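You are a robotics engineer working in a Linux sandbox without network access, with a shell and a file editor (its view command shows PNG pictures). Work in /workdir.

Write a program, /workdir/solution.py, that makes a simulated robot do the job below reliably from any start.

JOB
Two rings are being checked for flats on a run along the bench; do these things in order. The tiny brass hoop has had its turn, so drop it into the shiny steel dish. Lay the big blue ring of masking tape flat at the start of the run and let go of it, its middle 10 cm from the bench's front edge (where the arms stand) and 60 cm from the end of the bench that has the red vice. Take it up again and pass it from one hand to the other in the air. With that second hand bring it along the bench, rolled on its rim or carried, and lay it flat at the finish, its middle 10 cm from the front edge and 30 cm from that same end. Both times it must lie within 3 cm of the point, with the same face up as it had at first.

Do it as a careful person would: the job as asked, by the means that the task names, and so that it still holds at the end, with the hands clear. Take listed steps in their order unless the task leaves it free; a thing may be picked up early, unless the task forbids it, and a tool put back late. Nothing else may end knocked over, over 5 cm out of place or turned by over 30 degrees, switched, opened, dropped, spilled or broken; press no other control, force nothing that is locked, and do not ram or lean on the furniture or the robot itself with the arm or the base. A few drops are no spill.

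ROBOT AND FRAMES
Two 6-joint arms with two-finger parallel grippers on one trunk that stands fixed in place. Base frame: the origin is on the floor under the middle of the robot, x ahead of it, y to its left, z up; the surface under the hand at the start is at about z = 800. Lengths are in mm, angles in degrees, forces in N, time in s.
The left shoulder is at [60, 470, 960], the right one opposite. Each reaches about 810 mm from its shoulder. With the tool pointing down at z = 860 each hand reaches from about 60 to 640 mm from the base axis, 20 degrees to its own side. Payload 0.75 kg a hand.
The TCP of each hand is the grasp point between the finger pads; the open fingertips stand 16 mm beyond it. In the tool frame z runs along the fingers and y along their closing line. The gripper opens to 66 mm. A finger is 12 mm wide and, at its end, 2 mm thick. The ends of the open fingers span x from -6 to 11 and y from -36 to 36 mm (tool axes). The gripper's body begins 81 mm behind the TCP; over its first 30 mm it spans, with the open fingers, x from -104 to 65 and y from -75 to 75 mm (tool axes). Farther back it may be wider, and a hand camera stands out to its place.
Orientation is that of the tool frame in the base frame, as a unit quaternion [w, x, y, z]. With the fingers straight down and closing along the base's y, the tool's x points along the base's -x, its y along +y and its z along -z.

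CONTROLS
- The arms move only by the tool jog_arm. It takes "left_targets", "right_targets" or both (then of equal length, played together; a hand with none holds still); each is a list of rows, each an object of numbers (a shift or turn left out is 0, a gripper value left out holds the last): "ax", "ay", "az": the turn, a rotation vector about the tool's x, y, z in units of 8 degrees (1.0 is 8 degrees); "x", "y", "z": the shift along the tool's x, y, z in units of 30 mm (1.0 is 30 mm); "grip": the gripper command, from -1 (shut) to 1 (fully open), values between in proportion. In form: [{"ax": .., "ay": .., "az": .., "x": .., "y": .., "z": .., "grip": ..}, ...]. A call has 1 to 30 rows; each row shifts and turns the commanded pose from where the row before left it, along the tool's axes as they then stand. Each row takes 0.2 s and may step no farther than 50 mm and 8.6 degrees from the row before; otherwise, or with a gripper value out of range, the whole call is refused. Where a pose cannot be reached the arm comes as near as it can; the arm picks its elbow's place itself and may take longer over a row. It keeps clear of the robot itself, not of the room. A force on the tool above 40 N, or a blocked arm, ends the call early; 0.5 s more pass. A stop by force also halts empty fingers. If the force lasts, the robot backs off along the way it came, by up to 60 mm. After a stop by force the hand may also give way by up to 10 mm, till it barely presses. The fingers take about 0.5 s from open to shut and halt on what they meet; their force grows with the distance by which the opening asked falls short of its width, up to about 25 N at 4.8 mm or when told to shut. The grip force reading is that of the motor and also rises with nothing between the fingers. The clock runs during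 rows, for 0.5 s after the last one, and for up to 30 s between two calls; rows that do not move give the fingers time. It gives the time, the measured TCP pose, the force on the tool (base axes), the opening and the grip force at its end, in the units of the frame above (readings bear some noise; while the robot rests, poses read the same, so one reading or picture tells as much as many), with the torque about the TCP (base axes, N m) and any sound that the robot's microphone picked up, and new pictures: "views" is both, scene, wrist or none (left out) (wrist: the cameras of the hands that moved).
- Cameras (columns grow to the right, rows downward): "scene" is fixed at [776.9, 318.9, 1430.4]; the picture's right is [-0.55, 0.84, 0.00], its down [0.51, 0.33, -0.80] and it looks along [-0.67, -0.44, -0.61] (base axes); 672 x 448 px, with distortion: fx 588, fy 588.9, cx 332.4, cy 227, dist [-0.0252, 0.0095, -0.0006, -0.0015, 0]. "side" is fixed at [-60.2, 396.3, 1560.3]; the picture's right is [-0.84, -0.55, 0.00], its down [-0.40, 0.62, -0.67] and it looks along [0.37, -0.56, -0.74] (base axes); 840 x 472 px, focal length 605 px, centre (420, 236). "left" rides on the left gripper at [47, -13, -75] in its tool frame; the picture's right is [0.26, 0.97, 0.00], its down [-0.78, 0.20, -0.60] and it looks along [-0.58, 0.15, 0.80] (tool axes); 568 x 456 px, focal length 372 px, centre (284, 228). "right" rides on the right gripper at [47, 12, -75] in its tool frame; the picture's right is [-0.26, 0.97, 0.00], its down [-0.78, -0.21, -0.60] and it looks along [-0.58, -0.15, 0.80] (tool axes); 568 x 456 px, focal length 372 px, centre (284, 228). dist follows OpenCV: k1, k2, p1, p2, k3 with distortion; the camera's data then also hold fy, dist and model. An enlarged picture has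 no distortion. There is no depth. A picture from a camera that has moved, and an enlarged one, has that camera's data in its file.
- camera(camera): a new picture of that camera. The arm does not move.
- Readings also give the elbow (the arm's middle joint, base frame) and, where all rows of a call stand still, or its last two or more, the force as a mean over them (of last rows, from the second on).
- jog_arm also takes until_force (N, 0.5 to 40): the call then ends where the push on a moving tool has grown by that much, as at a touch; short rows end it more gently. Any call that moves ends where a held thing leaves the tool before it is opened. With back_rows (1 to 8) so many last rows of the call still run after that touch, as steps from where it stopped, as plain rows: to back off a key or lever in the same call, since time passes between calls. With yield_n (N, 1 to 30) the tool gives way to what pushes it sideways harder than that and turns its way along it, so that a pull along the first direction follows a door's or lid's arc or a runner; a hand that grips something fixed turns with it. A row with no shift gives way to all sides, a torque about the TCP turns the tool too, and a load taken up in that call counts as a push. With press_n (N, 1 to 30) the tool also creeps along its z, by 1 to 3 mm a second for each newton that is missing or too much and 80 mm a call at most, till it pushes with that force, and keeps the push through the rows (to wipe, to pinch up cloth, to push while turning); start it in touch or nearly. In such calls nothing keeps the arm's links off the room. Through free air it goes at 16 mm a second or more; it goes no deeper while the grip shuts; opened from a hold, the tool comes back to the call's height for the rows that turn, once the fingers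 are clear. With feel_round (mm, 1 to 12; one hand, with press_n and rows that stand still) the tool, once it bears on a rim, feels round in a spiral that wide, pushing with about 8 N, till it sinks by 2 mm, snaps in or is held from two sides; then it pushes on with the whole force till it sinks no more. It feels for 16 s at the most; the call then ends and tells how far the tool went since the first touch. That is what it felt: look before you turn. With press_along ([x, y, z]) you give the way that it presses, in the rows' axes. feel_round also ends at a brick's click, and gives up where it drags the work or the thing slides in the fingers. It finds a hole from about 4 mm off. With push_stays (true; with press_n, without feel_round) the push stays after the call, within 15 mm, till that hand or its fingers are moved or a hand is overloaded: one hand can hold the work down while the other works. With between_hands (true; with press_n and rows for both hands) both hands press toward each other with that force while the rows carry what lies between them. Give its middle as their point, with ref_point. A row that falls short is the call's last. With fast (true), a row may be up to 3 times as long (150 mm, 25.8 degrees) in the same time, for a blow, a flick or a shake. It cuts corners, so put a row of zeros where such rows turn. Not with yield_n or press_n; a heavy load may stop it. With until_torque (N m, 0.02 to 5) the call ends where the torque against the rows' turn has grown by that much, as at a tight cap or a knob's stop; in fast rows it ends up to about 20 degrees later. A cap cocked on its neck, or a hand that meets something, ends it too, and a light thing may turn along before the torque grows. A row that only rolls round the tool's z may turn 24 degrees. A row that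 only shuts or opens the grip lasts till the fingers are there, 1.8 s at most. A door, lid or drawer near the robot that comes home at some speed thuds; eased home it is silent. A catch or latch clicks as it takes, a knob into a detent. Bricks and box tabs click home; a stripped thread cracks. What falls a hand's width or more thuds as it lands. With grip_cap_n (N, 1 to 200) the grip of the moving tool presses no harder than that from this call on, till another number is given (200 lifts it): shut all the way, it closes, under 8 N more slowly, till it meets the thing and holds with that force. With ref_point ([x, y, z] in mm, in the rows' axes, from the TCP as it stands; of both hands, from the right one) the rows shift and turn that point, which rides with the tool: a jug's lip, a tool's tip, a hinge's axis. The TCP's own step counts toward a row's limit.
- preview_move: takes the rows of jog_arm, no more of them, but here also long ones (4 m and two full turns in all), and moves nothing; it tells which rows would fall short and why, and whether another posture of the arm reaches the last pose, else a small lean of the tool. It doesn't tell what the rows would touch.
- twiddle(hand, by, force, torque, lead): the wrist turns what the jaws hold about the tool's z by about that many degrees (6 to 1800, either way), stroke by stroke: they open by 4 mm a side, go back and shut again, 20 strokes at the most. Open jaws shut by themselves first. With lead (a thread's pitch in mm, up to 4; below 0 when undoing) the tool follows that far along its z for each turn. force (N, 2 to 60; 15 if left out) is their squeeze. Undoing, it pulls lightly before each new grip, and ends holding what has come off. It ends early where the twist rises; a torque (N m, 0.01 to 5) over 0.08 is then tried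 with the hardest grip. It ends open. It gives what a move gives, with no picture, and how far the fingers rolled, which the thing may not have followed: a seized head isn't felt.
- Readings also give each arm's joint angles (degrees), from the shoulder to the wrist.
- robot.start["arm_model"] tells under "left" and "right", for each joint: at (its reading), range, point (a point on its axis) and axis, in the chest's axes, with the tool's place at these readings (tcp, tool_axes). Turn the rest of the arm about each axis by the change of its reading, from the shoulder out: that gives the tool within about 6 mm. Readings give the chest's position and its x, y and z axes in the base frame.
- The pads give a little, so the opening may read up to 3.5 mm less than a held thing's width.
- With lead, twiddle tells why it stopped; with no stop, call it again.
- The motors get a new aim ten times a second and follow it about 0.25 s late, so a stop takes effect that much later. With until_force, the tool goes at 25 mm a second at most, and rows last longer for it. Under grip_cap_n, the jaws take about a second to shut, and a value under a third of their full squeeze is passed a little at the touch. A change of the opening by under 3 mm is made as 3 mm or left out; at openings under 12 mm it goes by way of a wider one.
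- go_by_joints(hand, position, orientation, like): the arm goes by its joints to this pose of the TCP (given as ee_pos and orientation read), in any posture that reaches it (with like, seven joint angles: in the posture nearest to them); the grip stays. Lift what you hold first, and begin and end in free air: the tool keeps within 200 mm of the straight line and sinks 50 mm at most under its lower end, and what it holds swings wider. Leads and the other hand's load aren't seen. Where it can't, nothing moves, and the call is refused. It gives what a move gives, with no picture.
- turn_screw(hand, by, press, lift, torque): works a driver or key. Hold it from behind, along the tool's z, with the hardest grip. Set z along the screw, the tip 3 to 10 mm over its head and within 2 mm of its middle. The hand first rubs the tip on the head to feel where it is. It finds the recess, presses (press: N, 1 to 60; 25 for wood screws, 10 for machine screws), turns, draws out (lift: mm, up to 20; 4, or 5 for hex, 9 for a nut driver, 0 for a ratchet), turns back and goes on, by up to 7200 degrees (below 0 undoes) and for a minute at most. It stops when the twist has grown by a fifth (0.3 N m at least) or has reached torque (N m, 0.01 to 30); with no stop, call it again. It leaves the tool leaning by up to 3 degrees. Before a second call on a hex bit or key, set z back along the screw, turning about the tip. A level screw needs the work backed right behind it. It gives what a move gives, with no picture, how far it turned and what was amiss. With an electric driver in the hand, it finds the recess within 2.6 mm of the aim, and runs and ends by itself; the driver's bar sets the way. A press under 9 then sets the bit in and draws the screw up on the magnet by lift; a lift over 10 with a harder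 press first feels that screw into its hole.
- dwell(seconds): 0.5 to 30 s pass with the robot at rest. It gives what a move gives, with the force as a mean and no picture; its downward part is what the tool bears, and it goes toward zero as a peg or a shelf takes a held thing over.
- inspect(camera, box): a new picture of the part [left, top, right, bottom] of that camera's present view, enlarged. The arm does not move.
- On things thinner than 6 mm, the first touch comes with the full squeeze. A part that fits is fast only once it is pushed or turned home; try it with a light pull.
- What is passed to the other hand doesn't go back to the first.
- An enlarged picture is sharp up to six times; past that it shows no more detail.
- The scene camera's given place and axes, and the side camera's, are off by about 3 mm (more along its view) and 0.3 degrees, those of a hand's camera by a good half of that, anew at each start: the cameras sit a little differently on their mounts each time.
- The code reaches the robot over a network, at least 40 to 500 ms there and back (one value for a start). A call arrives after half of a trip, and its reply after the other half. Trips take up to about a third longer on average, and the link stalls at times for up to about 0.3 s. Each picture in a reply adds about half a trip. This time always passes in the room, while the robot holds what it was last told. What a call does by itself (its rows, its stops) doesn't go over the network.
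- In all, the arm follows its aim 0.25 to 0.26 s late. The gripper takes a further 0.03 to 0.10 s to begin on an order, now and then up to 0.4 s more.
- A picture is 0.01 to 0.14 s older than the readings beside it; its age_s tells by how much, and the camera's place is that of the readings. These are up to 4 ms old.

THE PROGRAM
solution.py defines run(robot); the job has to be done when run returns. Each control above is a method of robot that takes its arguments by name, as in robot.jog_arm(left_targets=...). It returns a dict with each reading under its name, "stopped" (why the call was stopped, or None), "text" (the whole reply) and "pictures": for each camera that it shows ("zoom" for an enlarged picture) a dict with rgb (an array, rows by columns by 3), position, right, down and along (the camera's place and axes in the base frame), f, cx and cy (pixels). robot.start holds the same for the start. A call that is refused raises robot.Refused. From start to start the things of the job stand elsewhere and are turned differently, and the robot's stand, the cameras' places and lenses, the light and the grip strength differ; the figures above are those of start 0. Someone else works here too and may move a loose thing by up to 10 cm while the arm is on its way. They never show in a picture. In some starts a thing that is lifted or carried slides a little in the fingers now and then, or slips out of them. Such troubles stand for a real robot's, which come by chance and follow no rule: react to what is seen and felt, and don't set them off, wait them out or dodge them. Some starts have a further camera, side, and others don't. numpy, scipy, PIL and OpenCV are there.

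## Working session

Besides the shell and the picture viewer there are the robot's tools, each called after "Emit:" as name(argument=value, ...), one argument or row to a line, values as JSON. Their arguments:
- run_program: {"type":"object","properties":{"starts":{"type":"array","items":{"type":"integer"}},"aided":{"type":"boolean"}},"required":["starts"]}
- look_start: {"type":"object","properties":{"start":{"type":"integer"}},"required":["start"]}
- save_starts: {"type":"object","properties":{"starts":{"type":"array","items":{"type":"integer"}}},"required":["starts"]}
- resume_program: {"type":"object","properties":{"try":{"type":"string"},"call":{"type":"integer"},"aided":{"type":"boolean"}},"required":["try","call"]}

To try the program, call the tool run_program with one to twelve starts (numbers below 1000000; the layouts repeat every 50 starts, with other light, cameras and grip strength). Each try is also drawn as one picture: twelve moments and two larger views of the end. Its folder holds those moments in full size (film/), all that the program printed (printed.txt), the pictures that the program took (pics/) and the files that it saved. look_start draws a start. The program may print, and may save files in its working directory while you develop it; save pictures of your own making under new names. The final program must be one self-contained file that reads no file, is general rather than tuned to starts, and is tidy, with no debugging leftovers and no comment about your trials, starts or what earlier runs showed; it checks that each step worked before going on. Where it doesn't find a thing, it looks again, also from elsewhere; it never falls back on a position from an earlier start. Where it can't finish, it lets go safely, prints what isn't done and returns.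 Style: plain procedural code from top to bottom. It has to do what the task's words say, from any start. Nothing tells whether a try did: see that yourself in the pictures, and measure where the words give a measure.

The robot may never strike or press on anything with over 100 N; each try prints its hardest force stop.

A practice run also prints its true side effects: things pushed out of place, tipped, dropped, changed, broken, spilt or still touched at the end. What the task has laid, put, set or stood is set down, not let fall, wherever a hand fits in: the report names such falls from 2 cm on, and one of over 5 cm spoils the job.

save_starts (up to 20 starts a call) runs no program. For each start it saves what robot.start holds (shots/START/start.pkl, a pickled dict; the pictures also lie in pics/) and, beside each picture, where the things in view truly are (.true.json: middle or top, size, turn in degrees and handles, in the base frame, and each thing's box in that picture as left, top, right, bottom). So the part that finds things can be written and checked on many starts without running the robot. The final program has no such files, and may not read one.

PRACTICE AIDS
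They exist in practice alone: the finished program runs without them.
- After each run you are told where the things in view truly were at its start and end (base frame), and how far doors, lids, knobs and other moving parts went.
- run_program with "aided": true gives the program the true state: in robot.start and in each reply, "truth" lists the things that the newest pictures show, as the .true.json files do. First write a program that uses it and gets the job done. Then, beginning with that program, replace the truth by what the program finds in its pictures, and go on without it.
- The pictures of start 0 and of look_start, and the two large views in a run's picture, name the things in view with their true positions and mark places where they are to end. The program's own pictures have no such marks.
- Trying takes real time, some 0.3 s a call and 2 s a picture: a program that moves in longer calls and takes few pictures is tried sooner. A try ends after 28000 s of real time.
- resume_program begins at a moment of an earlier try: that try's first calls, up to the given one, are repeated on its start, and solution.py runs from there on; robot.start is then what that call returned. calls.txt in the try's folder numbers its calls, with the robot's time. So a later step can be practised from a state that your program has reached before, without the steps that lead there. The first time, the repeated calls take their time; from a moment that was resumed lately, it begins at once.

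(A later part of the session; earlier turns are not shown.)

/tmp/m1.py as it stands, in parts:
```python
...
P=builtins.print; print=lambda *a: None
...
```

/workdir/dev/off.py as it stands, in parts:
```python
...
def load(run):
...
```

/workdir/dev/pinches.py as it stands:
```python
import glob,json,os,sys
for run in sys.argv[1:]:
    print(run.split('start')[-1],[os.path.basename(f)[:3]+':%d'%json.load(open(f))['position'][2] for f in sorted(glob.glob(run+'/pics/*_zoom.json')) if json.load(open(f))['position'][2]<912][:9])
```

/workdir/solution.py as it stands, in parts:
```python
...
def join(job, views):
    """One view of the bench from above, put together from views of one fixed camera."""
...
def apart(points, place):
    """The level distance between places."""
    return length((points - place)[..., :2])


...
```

Emit:
run_program(
  starts=[230702,48803,771207,5509,640012,19915,333321,87024,560028,2931,718835,404044],
)

```text
start 230702: the program ran to its end; ended at 346 s after 177 calls; force stops 0; side effects: none; picture: runs/039_start230702/film.png
truly, at the start (base frame, mm): mast hoop middle [236.0, -52.0, 801.0], turned 90.0 degrees; parts dish top [444.0, -9.0, 810.0], turned -170.0 degrees; masking tape middle [397.0, -266.0, 812.0], turned 3.0 degrees; bench front strip top [320.0, -500.0, 800.0], turned -90.0 degrees; pin vice middle [521.0, -359.0, 810.0], turned -22.0 degrees; glue tube cap middle [536.0, -329.0, 810.0], turned -141.0 degrees; marker cap middle [555.0, -274.0, 807.0], turned 156.0 degrees; steel parts dish middle [444.0, -9.0, 815.0], turned -170.0 degrees; steel rule middle [561.0, -280.0, 803.0], turned 151.0 degrees; glue tube middle [548.0, -344.0, 807.0], turned -141.0 degrees; flat marker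 middle [607.0, -297.0, 807.0], turned 156.0 degrees; lime strip middle [606.0, -318.0, 804.0], turned 151.0 degrees; black bottle cap middle [589.0, -375.0, 807.0], turned -90.0 degrees; paper scrap middle [595.0, -352.0, 804.0], its own corners [[570.0, -340.0, 803.0], [574.0, -387.0, 803.0], [634.0, -362.0, 804.0], [614.0, -331.0, 806.0]], 100% lying open; nail file middle [582.0, -401.0, 805.0], turned -12.0 degrees; narrow lime strip middle [624.0, -335.0, 804.0], turned 151.0 degrees
truly, at the end (base frame, mm): mast hoop middle [440.0, -18.0, 811.0], turned 141.0 degrees; parts dish top [444.0, -9.0, 810.0], turned -170.0 degrees; masking tape middle [291.0, 145.0, 812.0], turned -19.0 degrees; bench front strip top [320.0, -500.0, 800.0], turned -90.0 degrees
truly, parts that move: vice knob turns from 0 (shut) to 2160 (open) degrees: 0 at the start, 0 to 0 on the way, 0 at the end; vice jaw slides from 0 (shut) to 18 (open) mm: 0 at the start, 0 to 0 on the way, 0 at the end; sanding disc turns from 0 (shut) to 360 (open) degrees: 0 at the start, 0 to 0 on the way, 0 at the end; sander switch turns from -12 (shut) to 12 (open) degrees: -12 at the start, -12 to -12 on the way, -12 at the end
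Done: dropping the hoop into the dish.
Done: laying the roll at the start.
Done: passing the roll from hand to hand.
Done: laying the roll at the finish.
Done: the last check.

start 48803: the program ran to its end; ended at 420 s after 175 calls; force stops 0; side effects: none; picture: runs/039_start48803/film.png
truly, at the start (base frame, mm): mast hoop middle [299.0, 48.0, 801.0], turned -103.0 degrees; parts dish top [533.0, 69.0, 810.0], turned 63.0 degrees; masking tape middle [496.0, -212.0, 812.0], turned -86.0 degrees; bench front strip top [420.0, -500.0, 800.0], turned -90.0 degrees; steel parts dish middle [533.0, 69.0, 815.0], turned 63.0 degrees; vice knob middle [596.0, 290.0, 830.0], turned to 0.0 degrees (shut 0.0, open 2160.0); vice jaw middle [663.0, 290.0, 844.0], slid to 0.0 (shut 0.0, open 18.0); marker cap middle [655.0, -273.0, 807.0], turned 156.0 degrees; glue tube cap middle [636.0, -329.0, 810.0], turned -141.0 degrees; pin vice middle [621.0, -359.0, 810.0], turned -22.0 degrees; steel rule middle [661.0, -280.0, 803.0], turned 151.0 degrees; glue tube middle [648.0, -344.0, 807.0], turned -141.0 degrees
truly, at the end (base frame, mm): mast hoop middle [528.0, 73.0, 811.0], turned -142.0 degrees; parts dish top [533.0, 69.0, 810.0], turned 63.0 degrees; masking tape middle [390.0, 147.0, 812.0], turned -105.0 degrees; bench front strip top [420.0, -500.0, 800.0], turned -90.0 degrees
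truly, parts that move: vice knob turns from 0 (shut) to 2160 (open) degrees: 0 at the start, 0 to 0 on the way, 0 at the end; vice jaw slides from 0 (shut) to 18 (open) mm: 0 at the start, 0 to 0 on the way, 0 at the end; sanding disc turns from 0 (shut) to 360 (open) degrees: 0 at the start, 0 to 0 on the way, 0 at the end; sander switch turns from -12 (shut) to 12 (open) degrees: -12 at the start, -12 to -12 on the way, -12 at the end
Done: dropping the hoop into the dish.
Done: laying the roll at the start.
Done: passing the roll from hand to hand.
Done: laying the roll at the finish.
Done: the last check.

start 771207: the program ran to its end; ended at 348 s after 188 calls; force stops 0; side effects: none; picture: runs/039_start771207/film.png
truly, at the start (base frame, mm): mast hoop middle [334.0, 123.0, 801.0], turned 127.0 degrees; parts dish top [493.0, 96.0, 810.0], turned 150.0 degrees; masking tape middle [450.0, -140.0, 812.0], turned -90.0 degrees; bench front strip top [370.0, -450.0, 800.0], turned -90.0 degrees; steel parts dish middle [493.0, 96.0, 815.0], turned 150.0 degrees; vice knob middle [546.0, 340.0, 830.0], turned to 0.0 degrees (shut 0.0, open 2160.0); vice jaw middle [613.0, 340.0, 844.0], slid to 0.0 (shut 0.0, open 18.0); marker cap middle [605.0, -224.0, 807.0], turned 156.0 degrees
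truly, at the end (base frame, mm): mast hoop middle [486.0, 105.0, 811.0], turned 86.0 degrees; parts dish top [493.0, 96.0, 810.0], turned 150.0 degrees; masking tape middle [341.0, 195.0, 812.0], turned -113.0 degrees; bench front strip top [370.0, -450.0, 800.0], turned -90.0 degrees
truly, parts that move: vice knob turns from 0 (shut) to 2160 (open) degrees: 0 at the start, 0 to 0 on the way, 0 at the end; vice jaw slides from 0 (shut) to 18 (open) mm: 0 at the start, 0 to 0 on the way, 0 at the end; sanding disc turns from 0 (shut) to 360 (open) degrees: 0 at the start, 0 to 0 on the way, 0 at the end; sander switch turns from -12 (shut) to 12 (open) degrees: -12 at the start, -12 to -12 on the way, -12 at the end
Done: dropping the hoop into the dish.
Done: laying the roll at the start.
Done: passing the roll from hand to hand.
Done: laying the roll at the finish.
Done: the last check.

start 5509: the program ran to its end; ended at 409 s after 201 calls; force stops 0; side effects: none; picture: runs/039_start5509/film.png
truly, at the start (base frame, mm): mast hoop middle [377.0, -74.0, 801.0], turned -73.0 degrees; parts dish top [528.0, -30.0, 810.0], turned -28.0 degrees; masking tape middle [493.0, -187.0, 812.0], turned 100.0 degrees; bench front strip top [420.0, -500.0, 800.0], turned -90.0 degrees; steel parts dish middle [528.0, -30.0, 815.0], turned -28.0 degrees; vice knob middle [596.0, 290.0, 830.0], turned to 0.0 degrees (shut 0.0, open 2160.0); pin vice middle [621.0, -359.0, 810.0], turned -22.0 degrees; glue tube cap middle [636.0, -329.0, 810.0], turned -141.0 degrees; marker cap middle [655.0, -273.0, 807.0], turned 156.0 degrees; steel rule middle [661.0, -280.0, 803.0], turned 151.0 degrees; glue tube middle [648.0, -344.0, 807.0],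 turned -141.0 degrees; vice jaw middle [663.0, 290.0, 844.0], slid to 0.0 (shut 0.0, open 18.0); flat marker middle [707.0, -297.0, 807.0], turned 156.0 degrees; lime strip middle [706.0, -318.0, 804.0], turned 151.0 degrees; black bottle cap middle [689.0, -375.0, 807.0], turned -90.0 degrees; paper scrap middle [695.0, -352.0, 804.0], its own corners [[670.0, -340.0, 803.0], [674.0, -387.0, 803.0], [734.0, -362.0, 804.0], [715.0, -331.0, 806.0]], 100% lying open
truly, at the end (base frame, mm): mast hoop middle [523.0, -36.0, 811.0], turned -29.0 degrees; parts dish top [528.0, -30.0, 810.0], turned -28.0 degrees; masking tape middle [392.0, 146.0, 812.0], turned 89.0 degrees; bench front strip top [420.0, -500.0, 800.0], turned -90.0 degrees
truly, parts that move: vice knob turns from 0 (shut) to 2160 (open) degrees: 0 at the start, 0 to 0 on the way, 0 at the end; vice jaw slides from 0 (shut) to 18 (open) mm: 0 at the start, 0 to 0 on the way, 0 at the end; sanding disc turns from 0 (shut) to 360 (open) degrees: 0 at the start, 0 to 0 on the way, 0 at the end; sander switch turns from -12 (shut) to 12 (open) degrees: -12 at the start, -12 to -12 on the way, -12 at the end
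Done: dropping the hoop into the dish.
Done: laying the roll at the start.
Done: passing the roll from hand to hand.
Done: laying the roll at the finish.
Done: the last check.

start 640012: the program ran to its end; ended at 394 s after 180 calls; force stops 0; side effects: none; picture: runs/039_start640012/film.png
truly, at the start (base frame, mm): mast hoop middle [369.0, -104.0, 801.0], turned 112.0 degrees; parts dish top [485.0, 54.0, 810.0], turned 69.0 degrees; masking tape middle [430.0, -211.0, 812.0], turned -8.0 degrees; bench front strip top [370.0, -500.0, 800.0], turned -90.0 degrees; steel parts dish middle [485.0, 54.0, 815.0], turned 69.0 degrees; marker cap middle [605.0, -274.0, 807.0], turned 156.0 degrees; glue tube cap middle [586.0, -329.0, 810.0], turned -141.0 degrees; pin vice middle [571.0, -359.0, 810.0], turned -22.0 degrees; steel rule middle [611.0, -280.0, 803.0], turned 151.0 degrees; glue tube middle [598.0, -344.0, 807.0], turned -141.0 degrees; vice knob middle [546.0, 290.0, 830.0], turned to 0.0 degrees (shut 0.0, open 2160.0); flat marker middle [657.0, -297.0, 807.0], turned 156.0 degrees; lime strip middle [656.0, -318.0, 804.0], turned 151.0 degrees; paper scrap middle [645.0, -352.0, 804.0], its own corners [[620.0, -340.0, 803.0], [624.0, -387.0, 803.0], [684.0, -362.0, 804.0], [664.0, -331.0, 806.0]], 100% lying open; black bottle cap middle [639.0, -375.0, 807.0], turned -90.0 degrees; vice jaw middle [613.0, 290.0, 844.0], slid to 0.0 (shut 0.0, open 18.0)
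truly, at the end (base frame, mm): mast hoop middle [483.0, 51.0, 811.0], turned 163.0 degrees; parts dish top [485.0, 54.0, 810.0], turned 69.0 degrees; masking tape middle [341.0, 147.0, 812.0], turned -17.0 degrees; bench front strip top [370.0, -500.0, 800.0], turned -90.0 degrees
truly, parts that move: vice knob turns from 0 (shut) to 2160 (open) degrees: 0 at the start, 0 to 0 on the way, 0 at the end; vice jaw slides from 0 (shut) to 18 (open) mm: 0 at the start, 0 to 0 on the way, 0 at the end; sanding disc turns from 0 (shut) to 360 (open) degrees: 0 at the start, 0 to 0 on the way, 0 at the end; sander switch turns from -12 (shut) to 12 (open) degrees: -12 at the start, -12 to -12 on the way, -12 at the end
Done: dropping the hoop into the dish.
Done: laying the roll at the start.
Done: passing the roll from hand to hand.
Done: laying the roll at the finish.
Done: the last check.

start 19915: the program ran to its end; ended at 402 s after 195 calls; force stops 0; side effects: none; picture: runs/039_start19915/film.png
truly, at the start (base frame, mm): mast hoop middle [271.0, 21.0, 801.0], turned 173.0 degrees; parts dish top [398.0, -63.0, 810.0], turned -166.0 degrees; masking tape middle [393.0, -310.0, 812.0], turned 2.0 degrees; bench front strip top [320.0, -500.0, 800.0], turned -90.0 degrees; steel parts dish middle [398.0, -63.0, 815.0], turned -166.0 degrees; vice knob middle [496.0, 290.0, 830.0], turned to 0.0 degrees (shut 0.0, open 2160.0); vice jaw middle [563.0, 290.0, 844.0], slid to 0.0 (shut 0.0, open 18.0); pencil middle [625.0, -50.0, 804.0], turned -86.0 degrees; marker cap middle [555.0, -274.0, 807.0], turned 156.0 degrees; pin vice middle [521.0, -359.0, 810.0], turned -22.0 degrees; glue tube cap middle [536.0, -329.0, 810.0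], turned -141.0 degrees; steel rule middle [561.0, -280.0, 803.0], turned 151.0 degrees; glue tube middle [548.0, -344.0, 807.0], turned -141.0 degrees; sanding block middle [720.0, 180.0, 815.0], turned -10.0 degrees; sanding disc middle [750.0, -20.0, 885.0], turned to 0.0 degrees (shut 0.0, open 360.0); flat marker middle [607.0, -297.0, 807.0], turned 156.0 degrees
truly, at the end (base frame, mm): mast hoop middle [399.0, -62.0, 811.0], turned -137.0 degrees; parts dish top [398.0, -63.0, 810.0], turned -166.0 degrees; masking tape middle [292.0, 145.0, 812.0], turned -36.0 degrees; bench front strip top [320.0, -500.0, 800.0], turned -90.0 degrees
truly, parts that move: vice knob turns from 0 (shut) to 2160 (open) degrees: 0 at the start, 0 to 0 on the way, 0 at the end; vice jaw slides from 0 (shut) to 18 (open) mm: 0 at the start, 0 to 0 on the way, 0 at the end; sanding disc turns from 0 (shut) to 360 (open) degrees: 0 at the start, 0 to 0 on the way, 0 at the end
Done: dropping the hoop into the dish.
Done: laying the roll at the start.
Done: passing the roll from hand to hand.
Done: laying the roll at the finish.
Done: the last check.

start 333321: the program ran to its end; ended at 388 s after 177 calls; force stops 0; side effects: none; picture: runs/039_start333321/film.png
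truly, at the start (base frame, mm): mast hoop middle [384.0, -142.0, 801.0], turned -179.0 degrees; parts dish top [511.0, -63.0, 810.0], turned -65.0 degrees; masking tape middle [500.0, -240.0, 812.0], turned -90.0 degrees; bench front strip top [420.0, -550.0, 800.0], turned -90.0 degrees; steel parts dish middle [511.0, -63.0, 815.0], turned -65.0 degrees; vice knob middle [596.0, 240.0, 830.0], turned to 0.0 degrees (shut 0.0, open 2160.0); vice jaw middle [663.0, 240.0, 844.0], slid to 0.0 (shut 0.0, open 18.0); pin vice middle [621.0, -409.0, 810.0], turned -22.0 degrees; marker cap middle [655.0, -324.0, 807.0], turned 156.0 degrees; glue tube cap middle [636.0, -379.0, 810.0], turned -141.0 degrees; pencil middle [725.0, -100.0, 804.0], turned -86.0 degrees; steel rule middle [661.0, -330.0, 803.0], turned 151.0 degrees
truly, at the end (base frame, mm): mast hoop middle [505.0, -67.0, 811.0], turned -114.0 degrees; parts dish top [511.0, -63.0, 810.0], turned -65.0 degrees; masking tape middle [391.0, 97.0, 812.0], turned -105.0 degrees
truly, parts that move: vice knob turns from 0 (shut) to 2160 (open) degrees: 0 at the start, 0 to 0 on the way, 0 at the end; vice jaw slides from 0 (shut) to 18 (open) mm: 0 at the start, 0 to 0 on the way, 0 at the end; sanding disc turns from 0 (shut) to 360 (open) degrees: 0 at the start, 0 to 0 on the way, 0 at the end
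Done: dropping the hoop into the dish.
Done: laying the roll at the start.
Done: passing the roll from hand to hand.
Done: laying the roll at the finish.
Done: the last check.

start 87024: the program ran to its end; ended at 348 s after 186 calls; force stops 0; side effects: none; picture: runs/039_start87024/film.png
truly, at the start (base frame, mm): mast hoop middle [342.0, -56.0, 801.0], turned 139.0 degrees; parts dish top [495.0, 131.0, 810.0], turned -72.0 degrees; masking tape middle [430.0, -162.0, 812.0], turned 174.0 degrees; bench front strip top [370.0, -450.0, 800.0], turned -90.0 degrees; steel parts dish middle [495.0, 131.0, 815.0], turned -72.0 degrees; marker cap middle [605.0, -223.0, 807.0], turned 156.0 degrees; glue tube cap middle [586.0, -279.0, 810.0], turned -141.0 degrees; pin vice middle [571.0, -309.0, 810.0], turned -22.0 degrees; steel rule middle [611.0, -230.0, 803.0], turned 151.0 degrees; vice knob middle [546.0, 340.0, 830.0], turned to 0.0 degrees (shut 0.0, open 2160.0); glue tube middle [598.0, -294.0, 807.0], turned -141.0 degrees; vice jaw middle [613.0, 340.0, 844.0], slid to 0.0 (shut 0.0, open 18.0); flat marker middle [657.0, -247.0, 807.0], turned 156.0 degrees; lime strip middle [656.0, -268.0, 804.0], turned 151.0 degrees; pencil middle [675.0, 0.0, 804.0], turned -86.0 degrees; paper scrap middle [645.0, -302.0, 804.0], its own corners [[620.0, -290.0, 803.0], [624.0, -337.0, 803.0], [684.0, -312.0, 804.0], [665.0, -281.0, 806.0]], 100% lying open
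truly, at the end (base frame, mm): mast hoop middle [465.0, 113.0, 811.0], turned -3.0 degrees; parts dish top [495.0, 131.0, 810.0], turned -72.0 degrees; masking tape middle [341.0, 198.0, 812.0], turned 164.0 degrees; bench front strip top [370.0, -450.0, 800.0], turned -90.0 degrees
truly, parts that move: vice knob turns from 0 (shut) to 2160 (open) degrees: 0 at the start, 0 to 0 on the way, 0 at the end; vice jaw slides from 0 (shut) to 18 (open) mm: 0 at the start, 0 to 0 on the way, 0 at the end; sanding disc turns from 0 (shut) to 360 (open) degrees: 0 at the start, 0 to 0 on the way, 0 at the end; sander switch turns from -12 (shut) to 12 (open) degrees: -12 at the start, -12 to -12 on the way, -12 at the end
Done: dropping the hoop into the dish.
Done: laying the roll at the start.
Done: passing the roll from hand to hand.
Done: laying the roll at the finish.
Done: the last check.

start 560028: the program ran to its end; ended at 484 s after 237 calls; force stops 0; side effects: none; picture: runs/039_start560028/film.png
truly, at the start (base frame, mm): mast hoop middle [251.0, -12.0, 801.0], turned -90.0 degrees; parts dish top [417.0, -31.0, 810.0], turned -175.0 degrees; masking tape middle [400.0, -240.0, 812.0], turned -90.0 degrees; bench front strip top [320.0, -550.0, 800.0], turned -90.0 degrees; steel parts dish middle [417.0, -31.0, 815.0], turned -175.0 degrees; pin vice middle [521.0, -409.0, 810.0], turned -22.0 degrees; glue tube cap middle [536.0, -379.0, 810.0], turned -141.0 degrees; marker cap middle [555.0, -323.0, 807.0], turned 156.0 degrees; steel rule middle [561.0, -330.0, 803.0], turned 151.0 degrees; glue tube middle [548.0, -394.0, 807.0], turned -141.0 degrees; vice knob middle [496.0, 240.0, 830.0], turned to 0.0 degrees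 (shut 0.0, open 2160.0); wood chip middle [536.0, -473.0, 804.0], turned -159.0 degrees; flat marker middle [607.0, -347.0, 807.0], turned 156.0 degrees; lime strip middle [606.0, -368.0, 804.0], turned 151.0 degrees; black bottle cap middle [589.0, -425.0, 807.0], turned -90.0 degrees; paper scrap middle [595.0, -402.0, 804.0], its own corners [[570.0, -390.0, 803.0], [574.0, -437.0, 803.0], [634.0, -412.0, 804.0], [615.0, -381.0, 806.0]], 100% lying open
truly, at the end (base frame, mm): mast hoop middle [413.0, -24.0, 811.0], turned 46.0 degrees; parts dish top [417.0, -31.0, 810.0], turned -175.0 degrees; masking tape middle [292.0, 99.0, 812.0], turned -127.0 degrees; bench front strip top [320.0, -550.0, 800.0], turned -90.0 degrees
truly, parts that move: vice knob turns from 0 (shut) to 2160 (open) degrees: 0 at the start, 0 to 0 on the way, 0 at the end; vice jaw slides from 0 (shut) to 18 (open) mm: 0 at the start, 0 to 0 on the way, 0 at the end; sanding disc turns from 0 (shut) to 360 (open) degrees: 0 at the start, 0 to 0 on the way, 0 at the end; sander switch turns from -12 (shut) to 12 (open) degrees: -12 at the start, -12 to -12 on the way, -12 at the end
Done: dropping the hoop into the dish.
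Done: laying the roll at the start.
Done: passing the roll from hand to hand.
Done: laying the roll at the finish.
Done: the last check.

start 2931: the program ran to its end; ended at 367 s after 198 calls; force stops 0; side effects: none; picture: runs/039_start2931/film.png
truly, at the start (base frame, mm): mast hoop middle [313.0, 34.0, 801.0], turned -137.0 degrees; parts dish top [384.0, -28.0, 810.0], turned -77.0 degrees; masking tape middle [438.0, -203.0, 812.0], turned 174.0 degrees; bench front strip top [370.0, -500.0, 800.0], turned -90.0 degrees; steel parts dish middle [384.0, -28.0, 815.0], turned -77.0 degrees; vice knob middle [546.0, 290.0, 830.0], turned to 0.0 degrees (shut 0.0, open 2160.0); vice jaw middle [613.0, 290.0, 844.0], slid to 0.0 (shut 0.0, open 18.0); pencil middle [675.0, -50.0, 804.0], turned -86.0 degrees
truly, at the end (base frame, mm): mast hoop middle [385.0, -28.0, 811.0], turned -69.0 degrees; parts dish top [384.0, -28.0, 810.0], turned -77.0 degrees; masking tape middle [343.0, 147.0, 812.0], turned 160.0 degrees; bench front strip top [370.0, -500.0, 800.0], turned -90.0 degrees
truly, parts that move: vice knob turns from 0 (shut) to 2160 (open) degrees: 0 at the start, 0 to 0 on the way, 0 at the end; vice jaw slides from 0 (shut) to 18 (open) mm: 0 at the start, 0 to 0 on the way, 0 at the end; sanding disc turns from 0 (shut) to 360 (open) degrees: 0 at the start, 0 to 0 on the way, 0 at the end
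Done: dropping the hoop into the dish.
Done: laying the roll at the start.
Done: passing the roll from hand to hand.
Done: laying the roll at the finish.
Done: the last check.

start 718835: the program ran to its end; ended at 364 s after 193 calls; force stops 0; side effects: none; picture: runs/039_start718835/film.png
truly, at the start (base frame, mm): mast hoop middle [357.0, -197.0, 801.0], turned -20.0 degrees; parts dish top [482.0, -24.0, 810.0], turned -149.0 degrees; masking tape middle [450.0, -240.0, 812.0], turned -90.0 degrees; bench front strip top [370.0, -550.0, 800.0], turned -90.0 degrees; steel parts dish middle [482.0, -24.0, 815.0], turned -149.0 degrees; marker cap middle [605.0, -324.0, 807.0], turned 156.0 degrees; glue tube cap middle [586.0, -379.0, 810.0], turned -141.0 degrees; pin vice middle [571.0, -409.0, 810.0], turned -22.0 degrees; steel rule middle [611.0, -330.0, 803.0], turned 151.0 degrees; glue tube middle [598.0, -394.0, 807.0], turned -141.0 degrees; vice knob middle [546.0, 240.0, 830.0], turned to 0.0 degrees (shut 0.0, open 2160.0); flat marker middle [657.0, -347.0, 807.0], turned 156.0 degrees; lime strip middle [656.0, -368.0, 804.0], turned 151.0 degrees; paper scrap middle [645.0, -402.0, 804.0], its own corners [[620.0, -390.0, 803.0], [624.0, -437.0, 803.0], [684.0, -412.0, 804.0], [664.0, -381.0, 806.0]], 100% lying open; black bottle cap middle [639.0, -425.0, 807.0], turned -90.0 degrees; vice jaw middle [613.0, 240.0, 844.0], slid to 0.0 (shut 0.0, open 18.0)
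truly, at the end (base frame, mm): mast hoop middle [464.0, -20.0, 811.0], turned -72.0 degrees; parts dish top [482.0, -24.0, 810.0], turned -149.0 degrees; masking tape middle [341.0, 98.0, 812.0], turned -111.0 degrees; bench front strip top [370.0, -550.0, 800.0], turned -90.0 degrees
truly, parts that move: vice knob turns from 0 (shut) to 2160 (open) degrees: 0 at the start, 0 to 0 on the way, 0 at the end; vice jaw slides from 0 (shut) to 18 (open) mm: 0 at the start, 0 to 0 on the way, 0 at the end; sanding disc turns from 0 (shut) to 360 (open) degrees: 0 at the start, 0 to 0 on the way, 0 at the end; sander switch turns from -12 (shut) to 12 (open) degrees: -12 at the start, -12 to -12 on the way, -12 at the end
Done: dropping the hoop into the dish.
Done: laying the roll at the start.
Done: passing the roll from hand to hand.
Done: laying the roll at the finish.
Done: the last check.

start 404044: the program ran to its end; ended at 435 s after 190 calls; force stops 0; side effects: none; picture: runs/039_start404044/film.png
truly, at the start (base frame, mm): mast hoop middle [376.0, -7.0, 801.0], turned -114.0 degrees; parts dish top [543.0, 110.0, 810.0], turned 73.0 degrees; masking tape middle [529.0, -38.0, 812.0], turned -14.0 degrees; bench front strip top [420.0, -450.0, 800.0], turned -90.0 degrees; steel parts dish middle [543.0, 110.0, 815.0], turned 73.0 degrees; marker cap middle [655.0, -224.0, 807.0], turned 156.0 degrees; pin vice middle [621.0, -309.0, 810.0], turned -22.0 degrees; glue tube cap middle [636.0, -279.0, 810.0], turned -141.0 degrees; steel rule middle [661.0, -230.0, 803.0], turned 151.0 degrees; glue tube middle [648.0, -294.0, 807.0], turned -141.0 degrees
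truly, at the end (base frame, mm): mast hoop middle [537.0, 115.0, 811.0], turned 119.0 degrees; parts dish top [543.0, 110.0, 810.0], turned 73.0 degrees; masking tape middle [391.0, 195.0, 812.0], turned -6.0 degrees; bench front strip top [420.0, -450.0, 800.0], turned -90.0 degrees
truly, parts that move: vice knob turns from 0 (shut) to 2160 (open) degrees: 0 at the start, 0 to 0 on the way, 0 at the end; vice jaw slides from 0 (shut) to 18 (open) mm: 0 at the start, 0 to 0 on the way, 0 at the end; sanding disc turns from 0 (shut) to 360 (open) degrees: 0 at the start, 0 to 0 on the way, 0 at the end; sander switch turns from -12 (shut) to 12 (open) degrees: -12 at the start, -12 to -12 on the way, -12 at the end
Done: dropping the hoop into the dish.
Done: laying the roll at the start.
Done: passing the roll from hand to hand.
Done: laying the roll at the finish.
Done: the last check.
```

```bash
cd /workdir; rm /tmp/m_*.txt; cat >> /tmp/m1.py <<'EOF'
st=[]
for o in out:
    s='air' if o[1][2]>830 else 'start' if apart(o[1],goal)<30 else 'finish' if apart(o[1],goal+[0,300,0])<30 else 'bench'
    if not st or st[-1]!=s: st.append(s)
P('  >',' '.join(st))
EOF
while read s x y; do python /tmp/m1.py runs/039_start$s $x $y > /tmp/m_$s.txt 2>&1 & done <<'EOF'
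230702 290 -150
48803 390 -150
771207 340 -100
5509 390 -150
640012 340 -150
19915 290 -150
333321 390 -200
87024 340 -100
560028 290 -200
2931 340 -150
718835 340 -200
404044 390 -100
EOF
wait; cat /tmp/m_*.txt | grep -v '^     ' | sed "s/\['scene', 'side'\]//; s/ tilt.*//"; python dev/pinches.py runs/039_* | cut -c1-70; python - <<'EOF'
import glob,json,cv2,numpy as np,os
rows=[]
for s,a,b in ((87024,56,92),(718835,56,95),(560028,56,135)):
    ims=[]
    for f in sorted(glob.glob(f'/workdir/runs/039_start{s}/pics/*_zoom.json')):
        n=int(os.path.basename(f)[:3]); j=json.load(open(f))
        if a<=n<b and j['position'][2]<1100:
            im=cv2.resize(cv2.imread(f[:-4]+'png'),(225,180)); cv2.putText(im,f"{s} {n} z{j['position'][2]:.0f}",(3,14),0,0.45,(255,255,255),1); ims.append(im)
    ims+=[np.zeros((180,225,3),np.uint8)]*(-len(ims)%6)
    rows+=[np.hstack(ims[i:i+6]) for i in range(0,len(ims),6)]
cv2.imwrite('/workdir/v/hoop_retries2.png',np.vstack(rows))
EOF
cmp solution.py dev/final_v4.py && cmp solution.py runs/039_start2931/solution.py && echo same
```

```text
19915  at start: off [11, 2, 13, 1, 13, 0, 11, 1]
  > bench air start air finish
230702  at start: off [6, 2, 6, 3, 4, 2, 5, 3]
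  > bench air start air finish
2931  at start: off [3, 1, 3, 5, 3, 2, 3]
  > bench air start air finish
333321  at start: off [9, 1, 6, 2, 5, 0, 6, 2]
  > bench air start air finish
404044  at start: off [2, 0, 3, 0, 3, 1, 3, 0]
  > bench air start air start air finish
48803  at start: off [3, 7, 2, 3, 2, 3, 2, 4]
  > bench air start air finish
5509  at start: off [5, 2, 5, 3, 6, 3, 6, 1]
  > bench air start air finish
560028  at start: off [22, 3, 2, 0, 5, 0, 5, 0, 5]
  > bench air start air finish
640012  at start: off [3, 3, 1, 1, 2, 1, 2, 2]
  > bench air start air finish
718835  at start: off [2, 2, 2, 2, 0, 2, 0, 2, 8, 10, 9, 10, 9, 10]
  > bench air start air finish
771207  at start: off [3, 5, 4, 4, 5, 3, 5, 3]
  > bench air start air finish
87024  at start: off [2, 2, 2, 5, 2, 6, 2, 5]
  > bench air start air finish
19915 ['072:898', '104:899', '126:904', '143:911']
230702 ['066:898', '093:899', '113:903']
2931 ['069:900', '102:902', '125:907', '208:911']
333321 ['065:897', '094:898', '114:907', '132:905']
404044 ['061:894', '115:882', '136:886', '153:898']
48803 ['059:895', '093:901', '115:905']
5509 ['065:903', '109:899', '132:905']
560028 ['070:897', '127:895', '162:896', '184:900', '201:906', '252:91
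640012 ['062:899', '102:898', '125:905', '142:910']
718835 ['063:897', '088:898', '111:903', '130:908', '147:909']
771207 ['062:898', '103:895', '124:901', '142:906']
87024 ['064:886', '097:902', '124:906']
same
```

View /workdir/v/hoop_retries2.png

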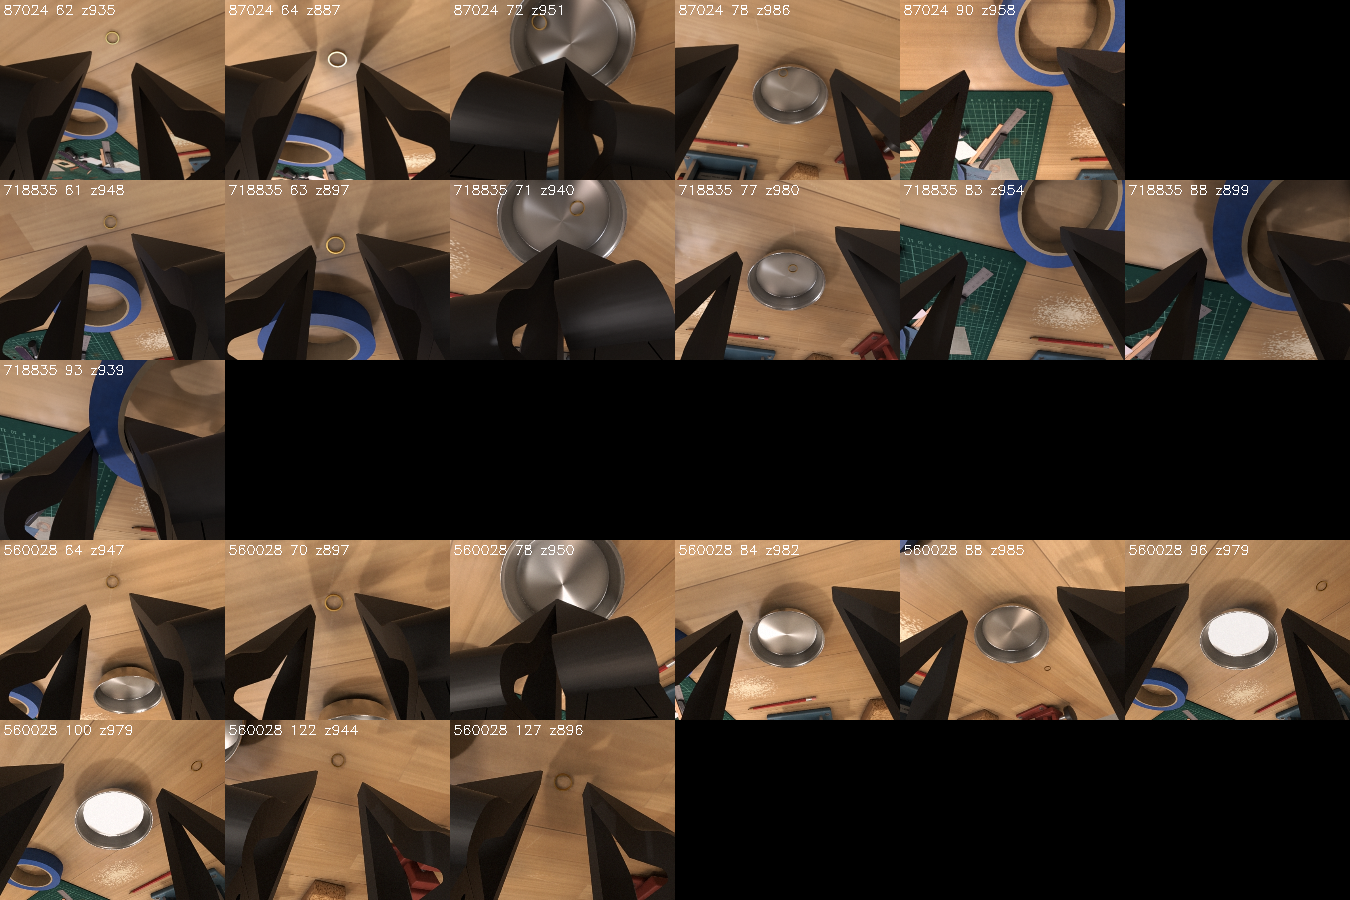

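```bash
cd /workdir && sed -n 2p /tmp/m_404044.txt | grep -o '1[4-9][0-9]([^)]*)' | tr '\n' ' '; echo; sed -n 2p /tmp/m_718835.txt | grep -o '1[2-5][0-9]([^)]*)' | tr '\n' ' '; python - <<'EOF'
import glob,json,cv2,numpy as np,os
ims=[]
def tile(f,t):
    im=cv2.resize(cv2.imread(f[:-4]+'png')[40:300,130:450],(160,130)); cv2.putText(im,t,(3,12),0,0.4,(255,255,255),1); return im
for run in sorted(glob.glob('/workdir/runs/03[89]_*')):
    fs=[(f,json.load(open(f))['position'][2]) for f in sorted(glob.glob(run+'/pics/*_zoom.json'))]
    fs=[x for x in fs if x[1]<1100]; k=next(i for i,x in enumerate(fs) if x[1]<912)
    ims.append(tile(fs[k+1][0],run.split('start')[-1]))
for s,a,b in ((718835,129,153),(404044,152,175)):
    fs=[f for f in sorted(glob.glob(f'/workdir/runs/039_start{s}/pics/*_zoom.json')) if a<=int(os.path.basename(f)[:3])<b and json.load(open(f))['position'][2]<1100]
    ims+=[tile(f,f'{s} {os.path.basename(f)[:3]}') for f in fs[:4]]
ims+=[np.zeros((130,160,3),np.uint8)]*(-len(ims)%8)
cv2.imwrite('/workdir/v/carry24.png',np.vstack([np.hstack(ims[i:i+8]) for i in range(0,len(ims),8)]))
EOF
```

```text
141(-2,-1,16) 142(0,0,11) 147(-2,-1,17) 148(-1,0,10) 151(-2,-1,16) 152(0,0,12) 157(-1,-5,58) 158(-7,-1,45) 162(-4,-3,57) 163(-2,-1,52) 168(-5,-4,56) 169(-2,-1,52) 174(-4,-2,58) 175(-2,-1,52) 186(-5,0,58) 187(-2,1,54) 190(-24,10,28) 193(-5,297,56) 194(-3,297,52) 
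122(0,0,15) 123(-1,1,10) 128(0,0,16) 129(-1,1,11) 134(4,7,14) 135(2,10,11) 139(4,8,15) 140(1,10,9) 145(4,8,15) 146(2,10,11) 152(5,5,57) 153(1,7,49) 157(0,59,54) 158(-3,61,47) 
```

View /workdir/v/carry24.png

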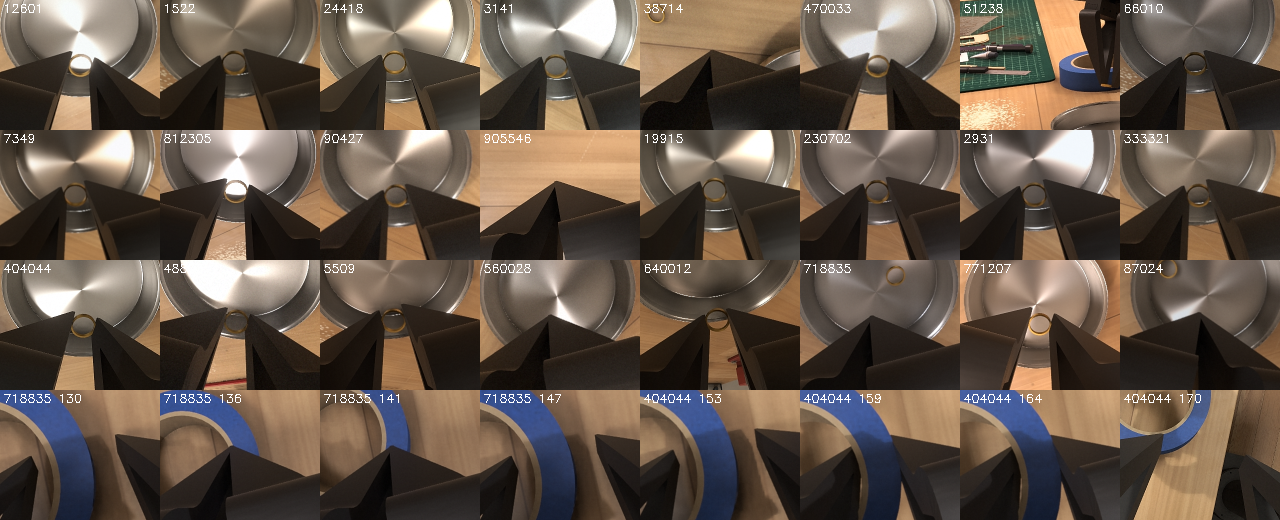

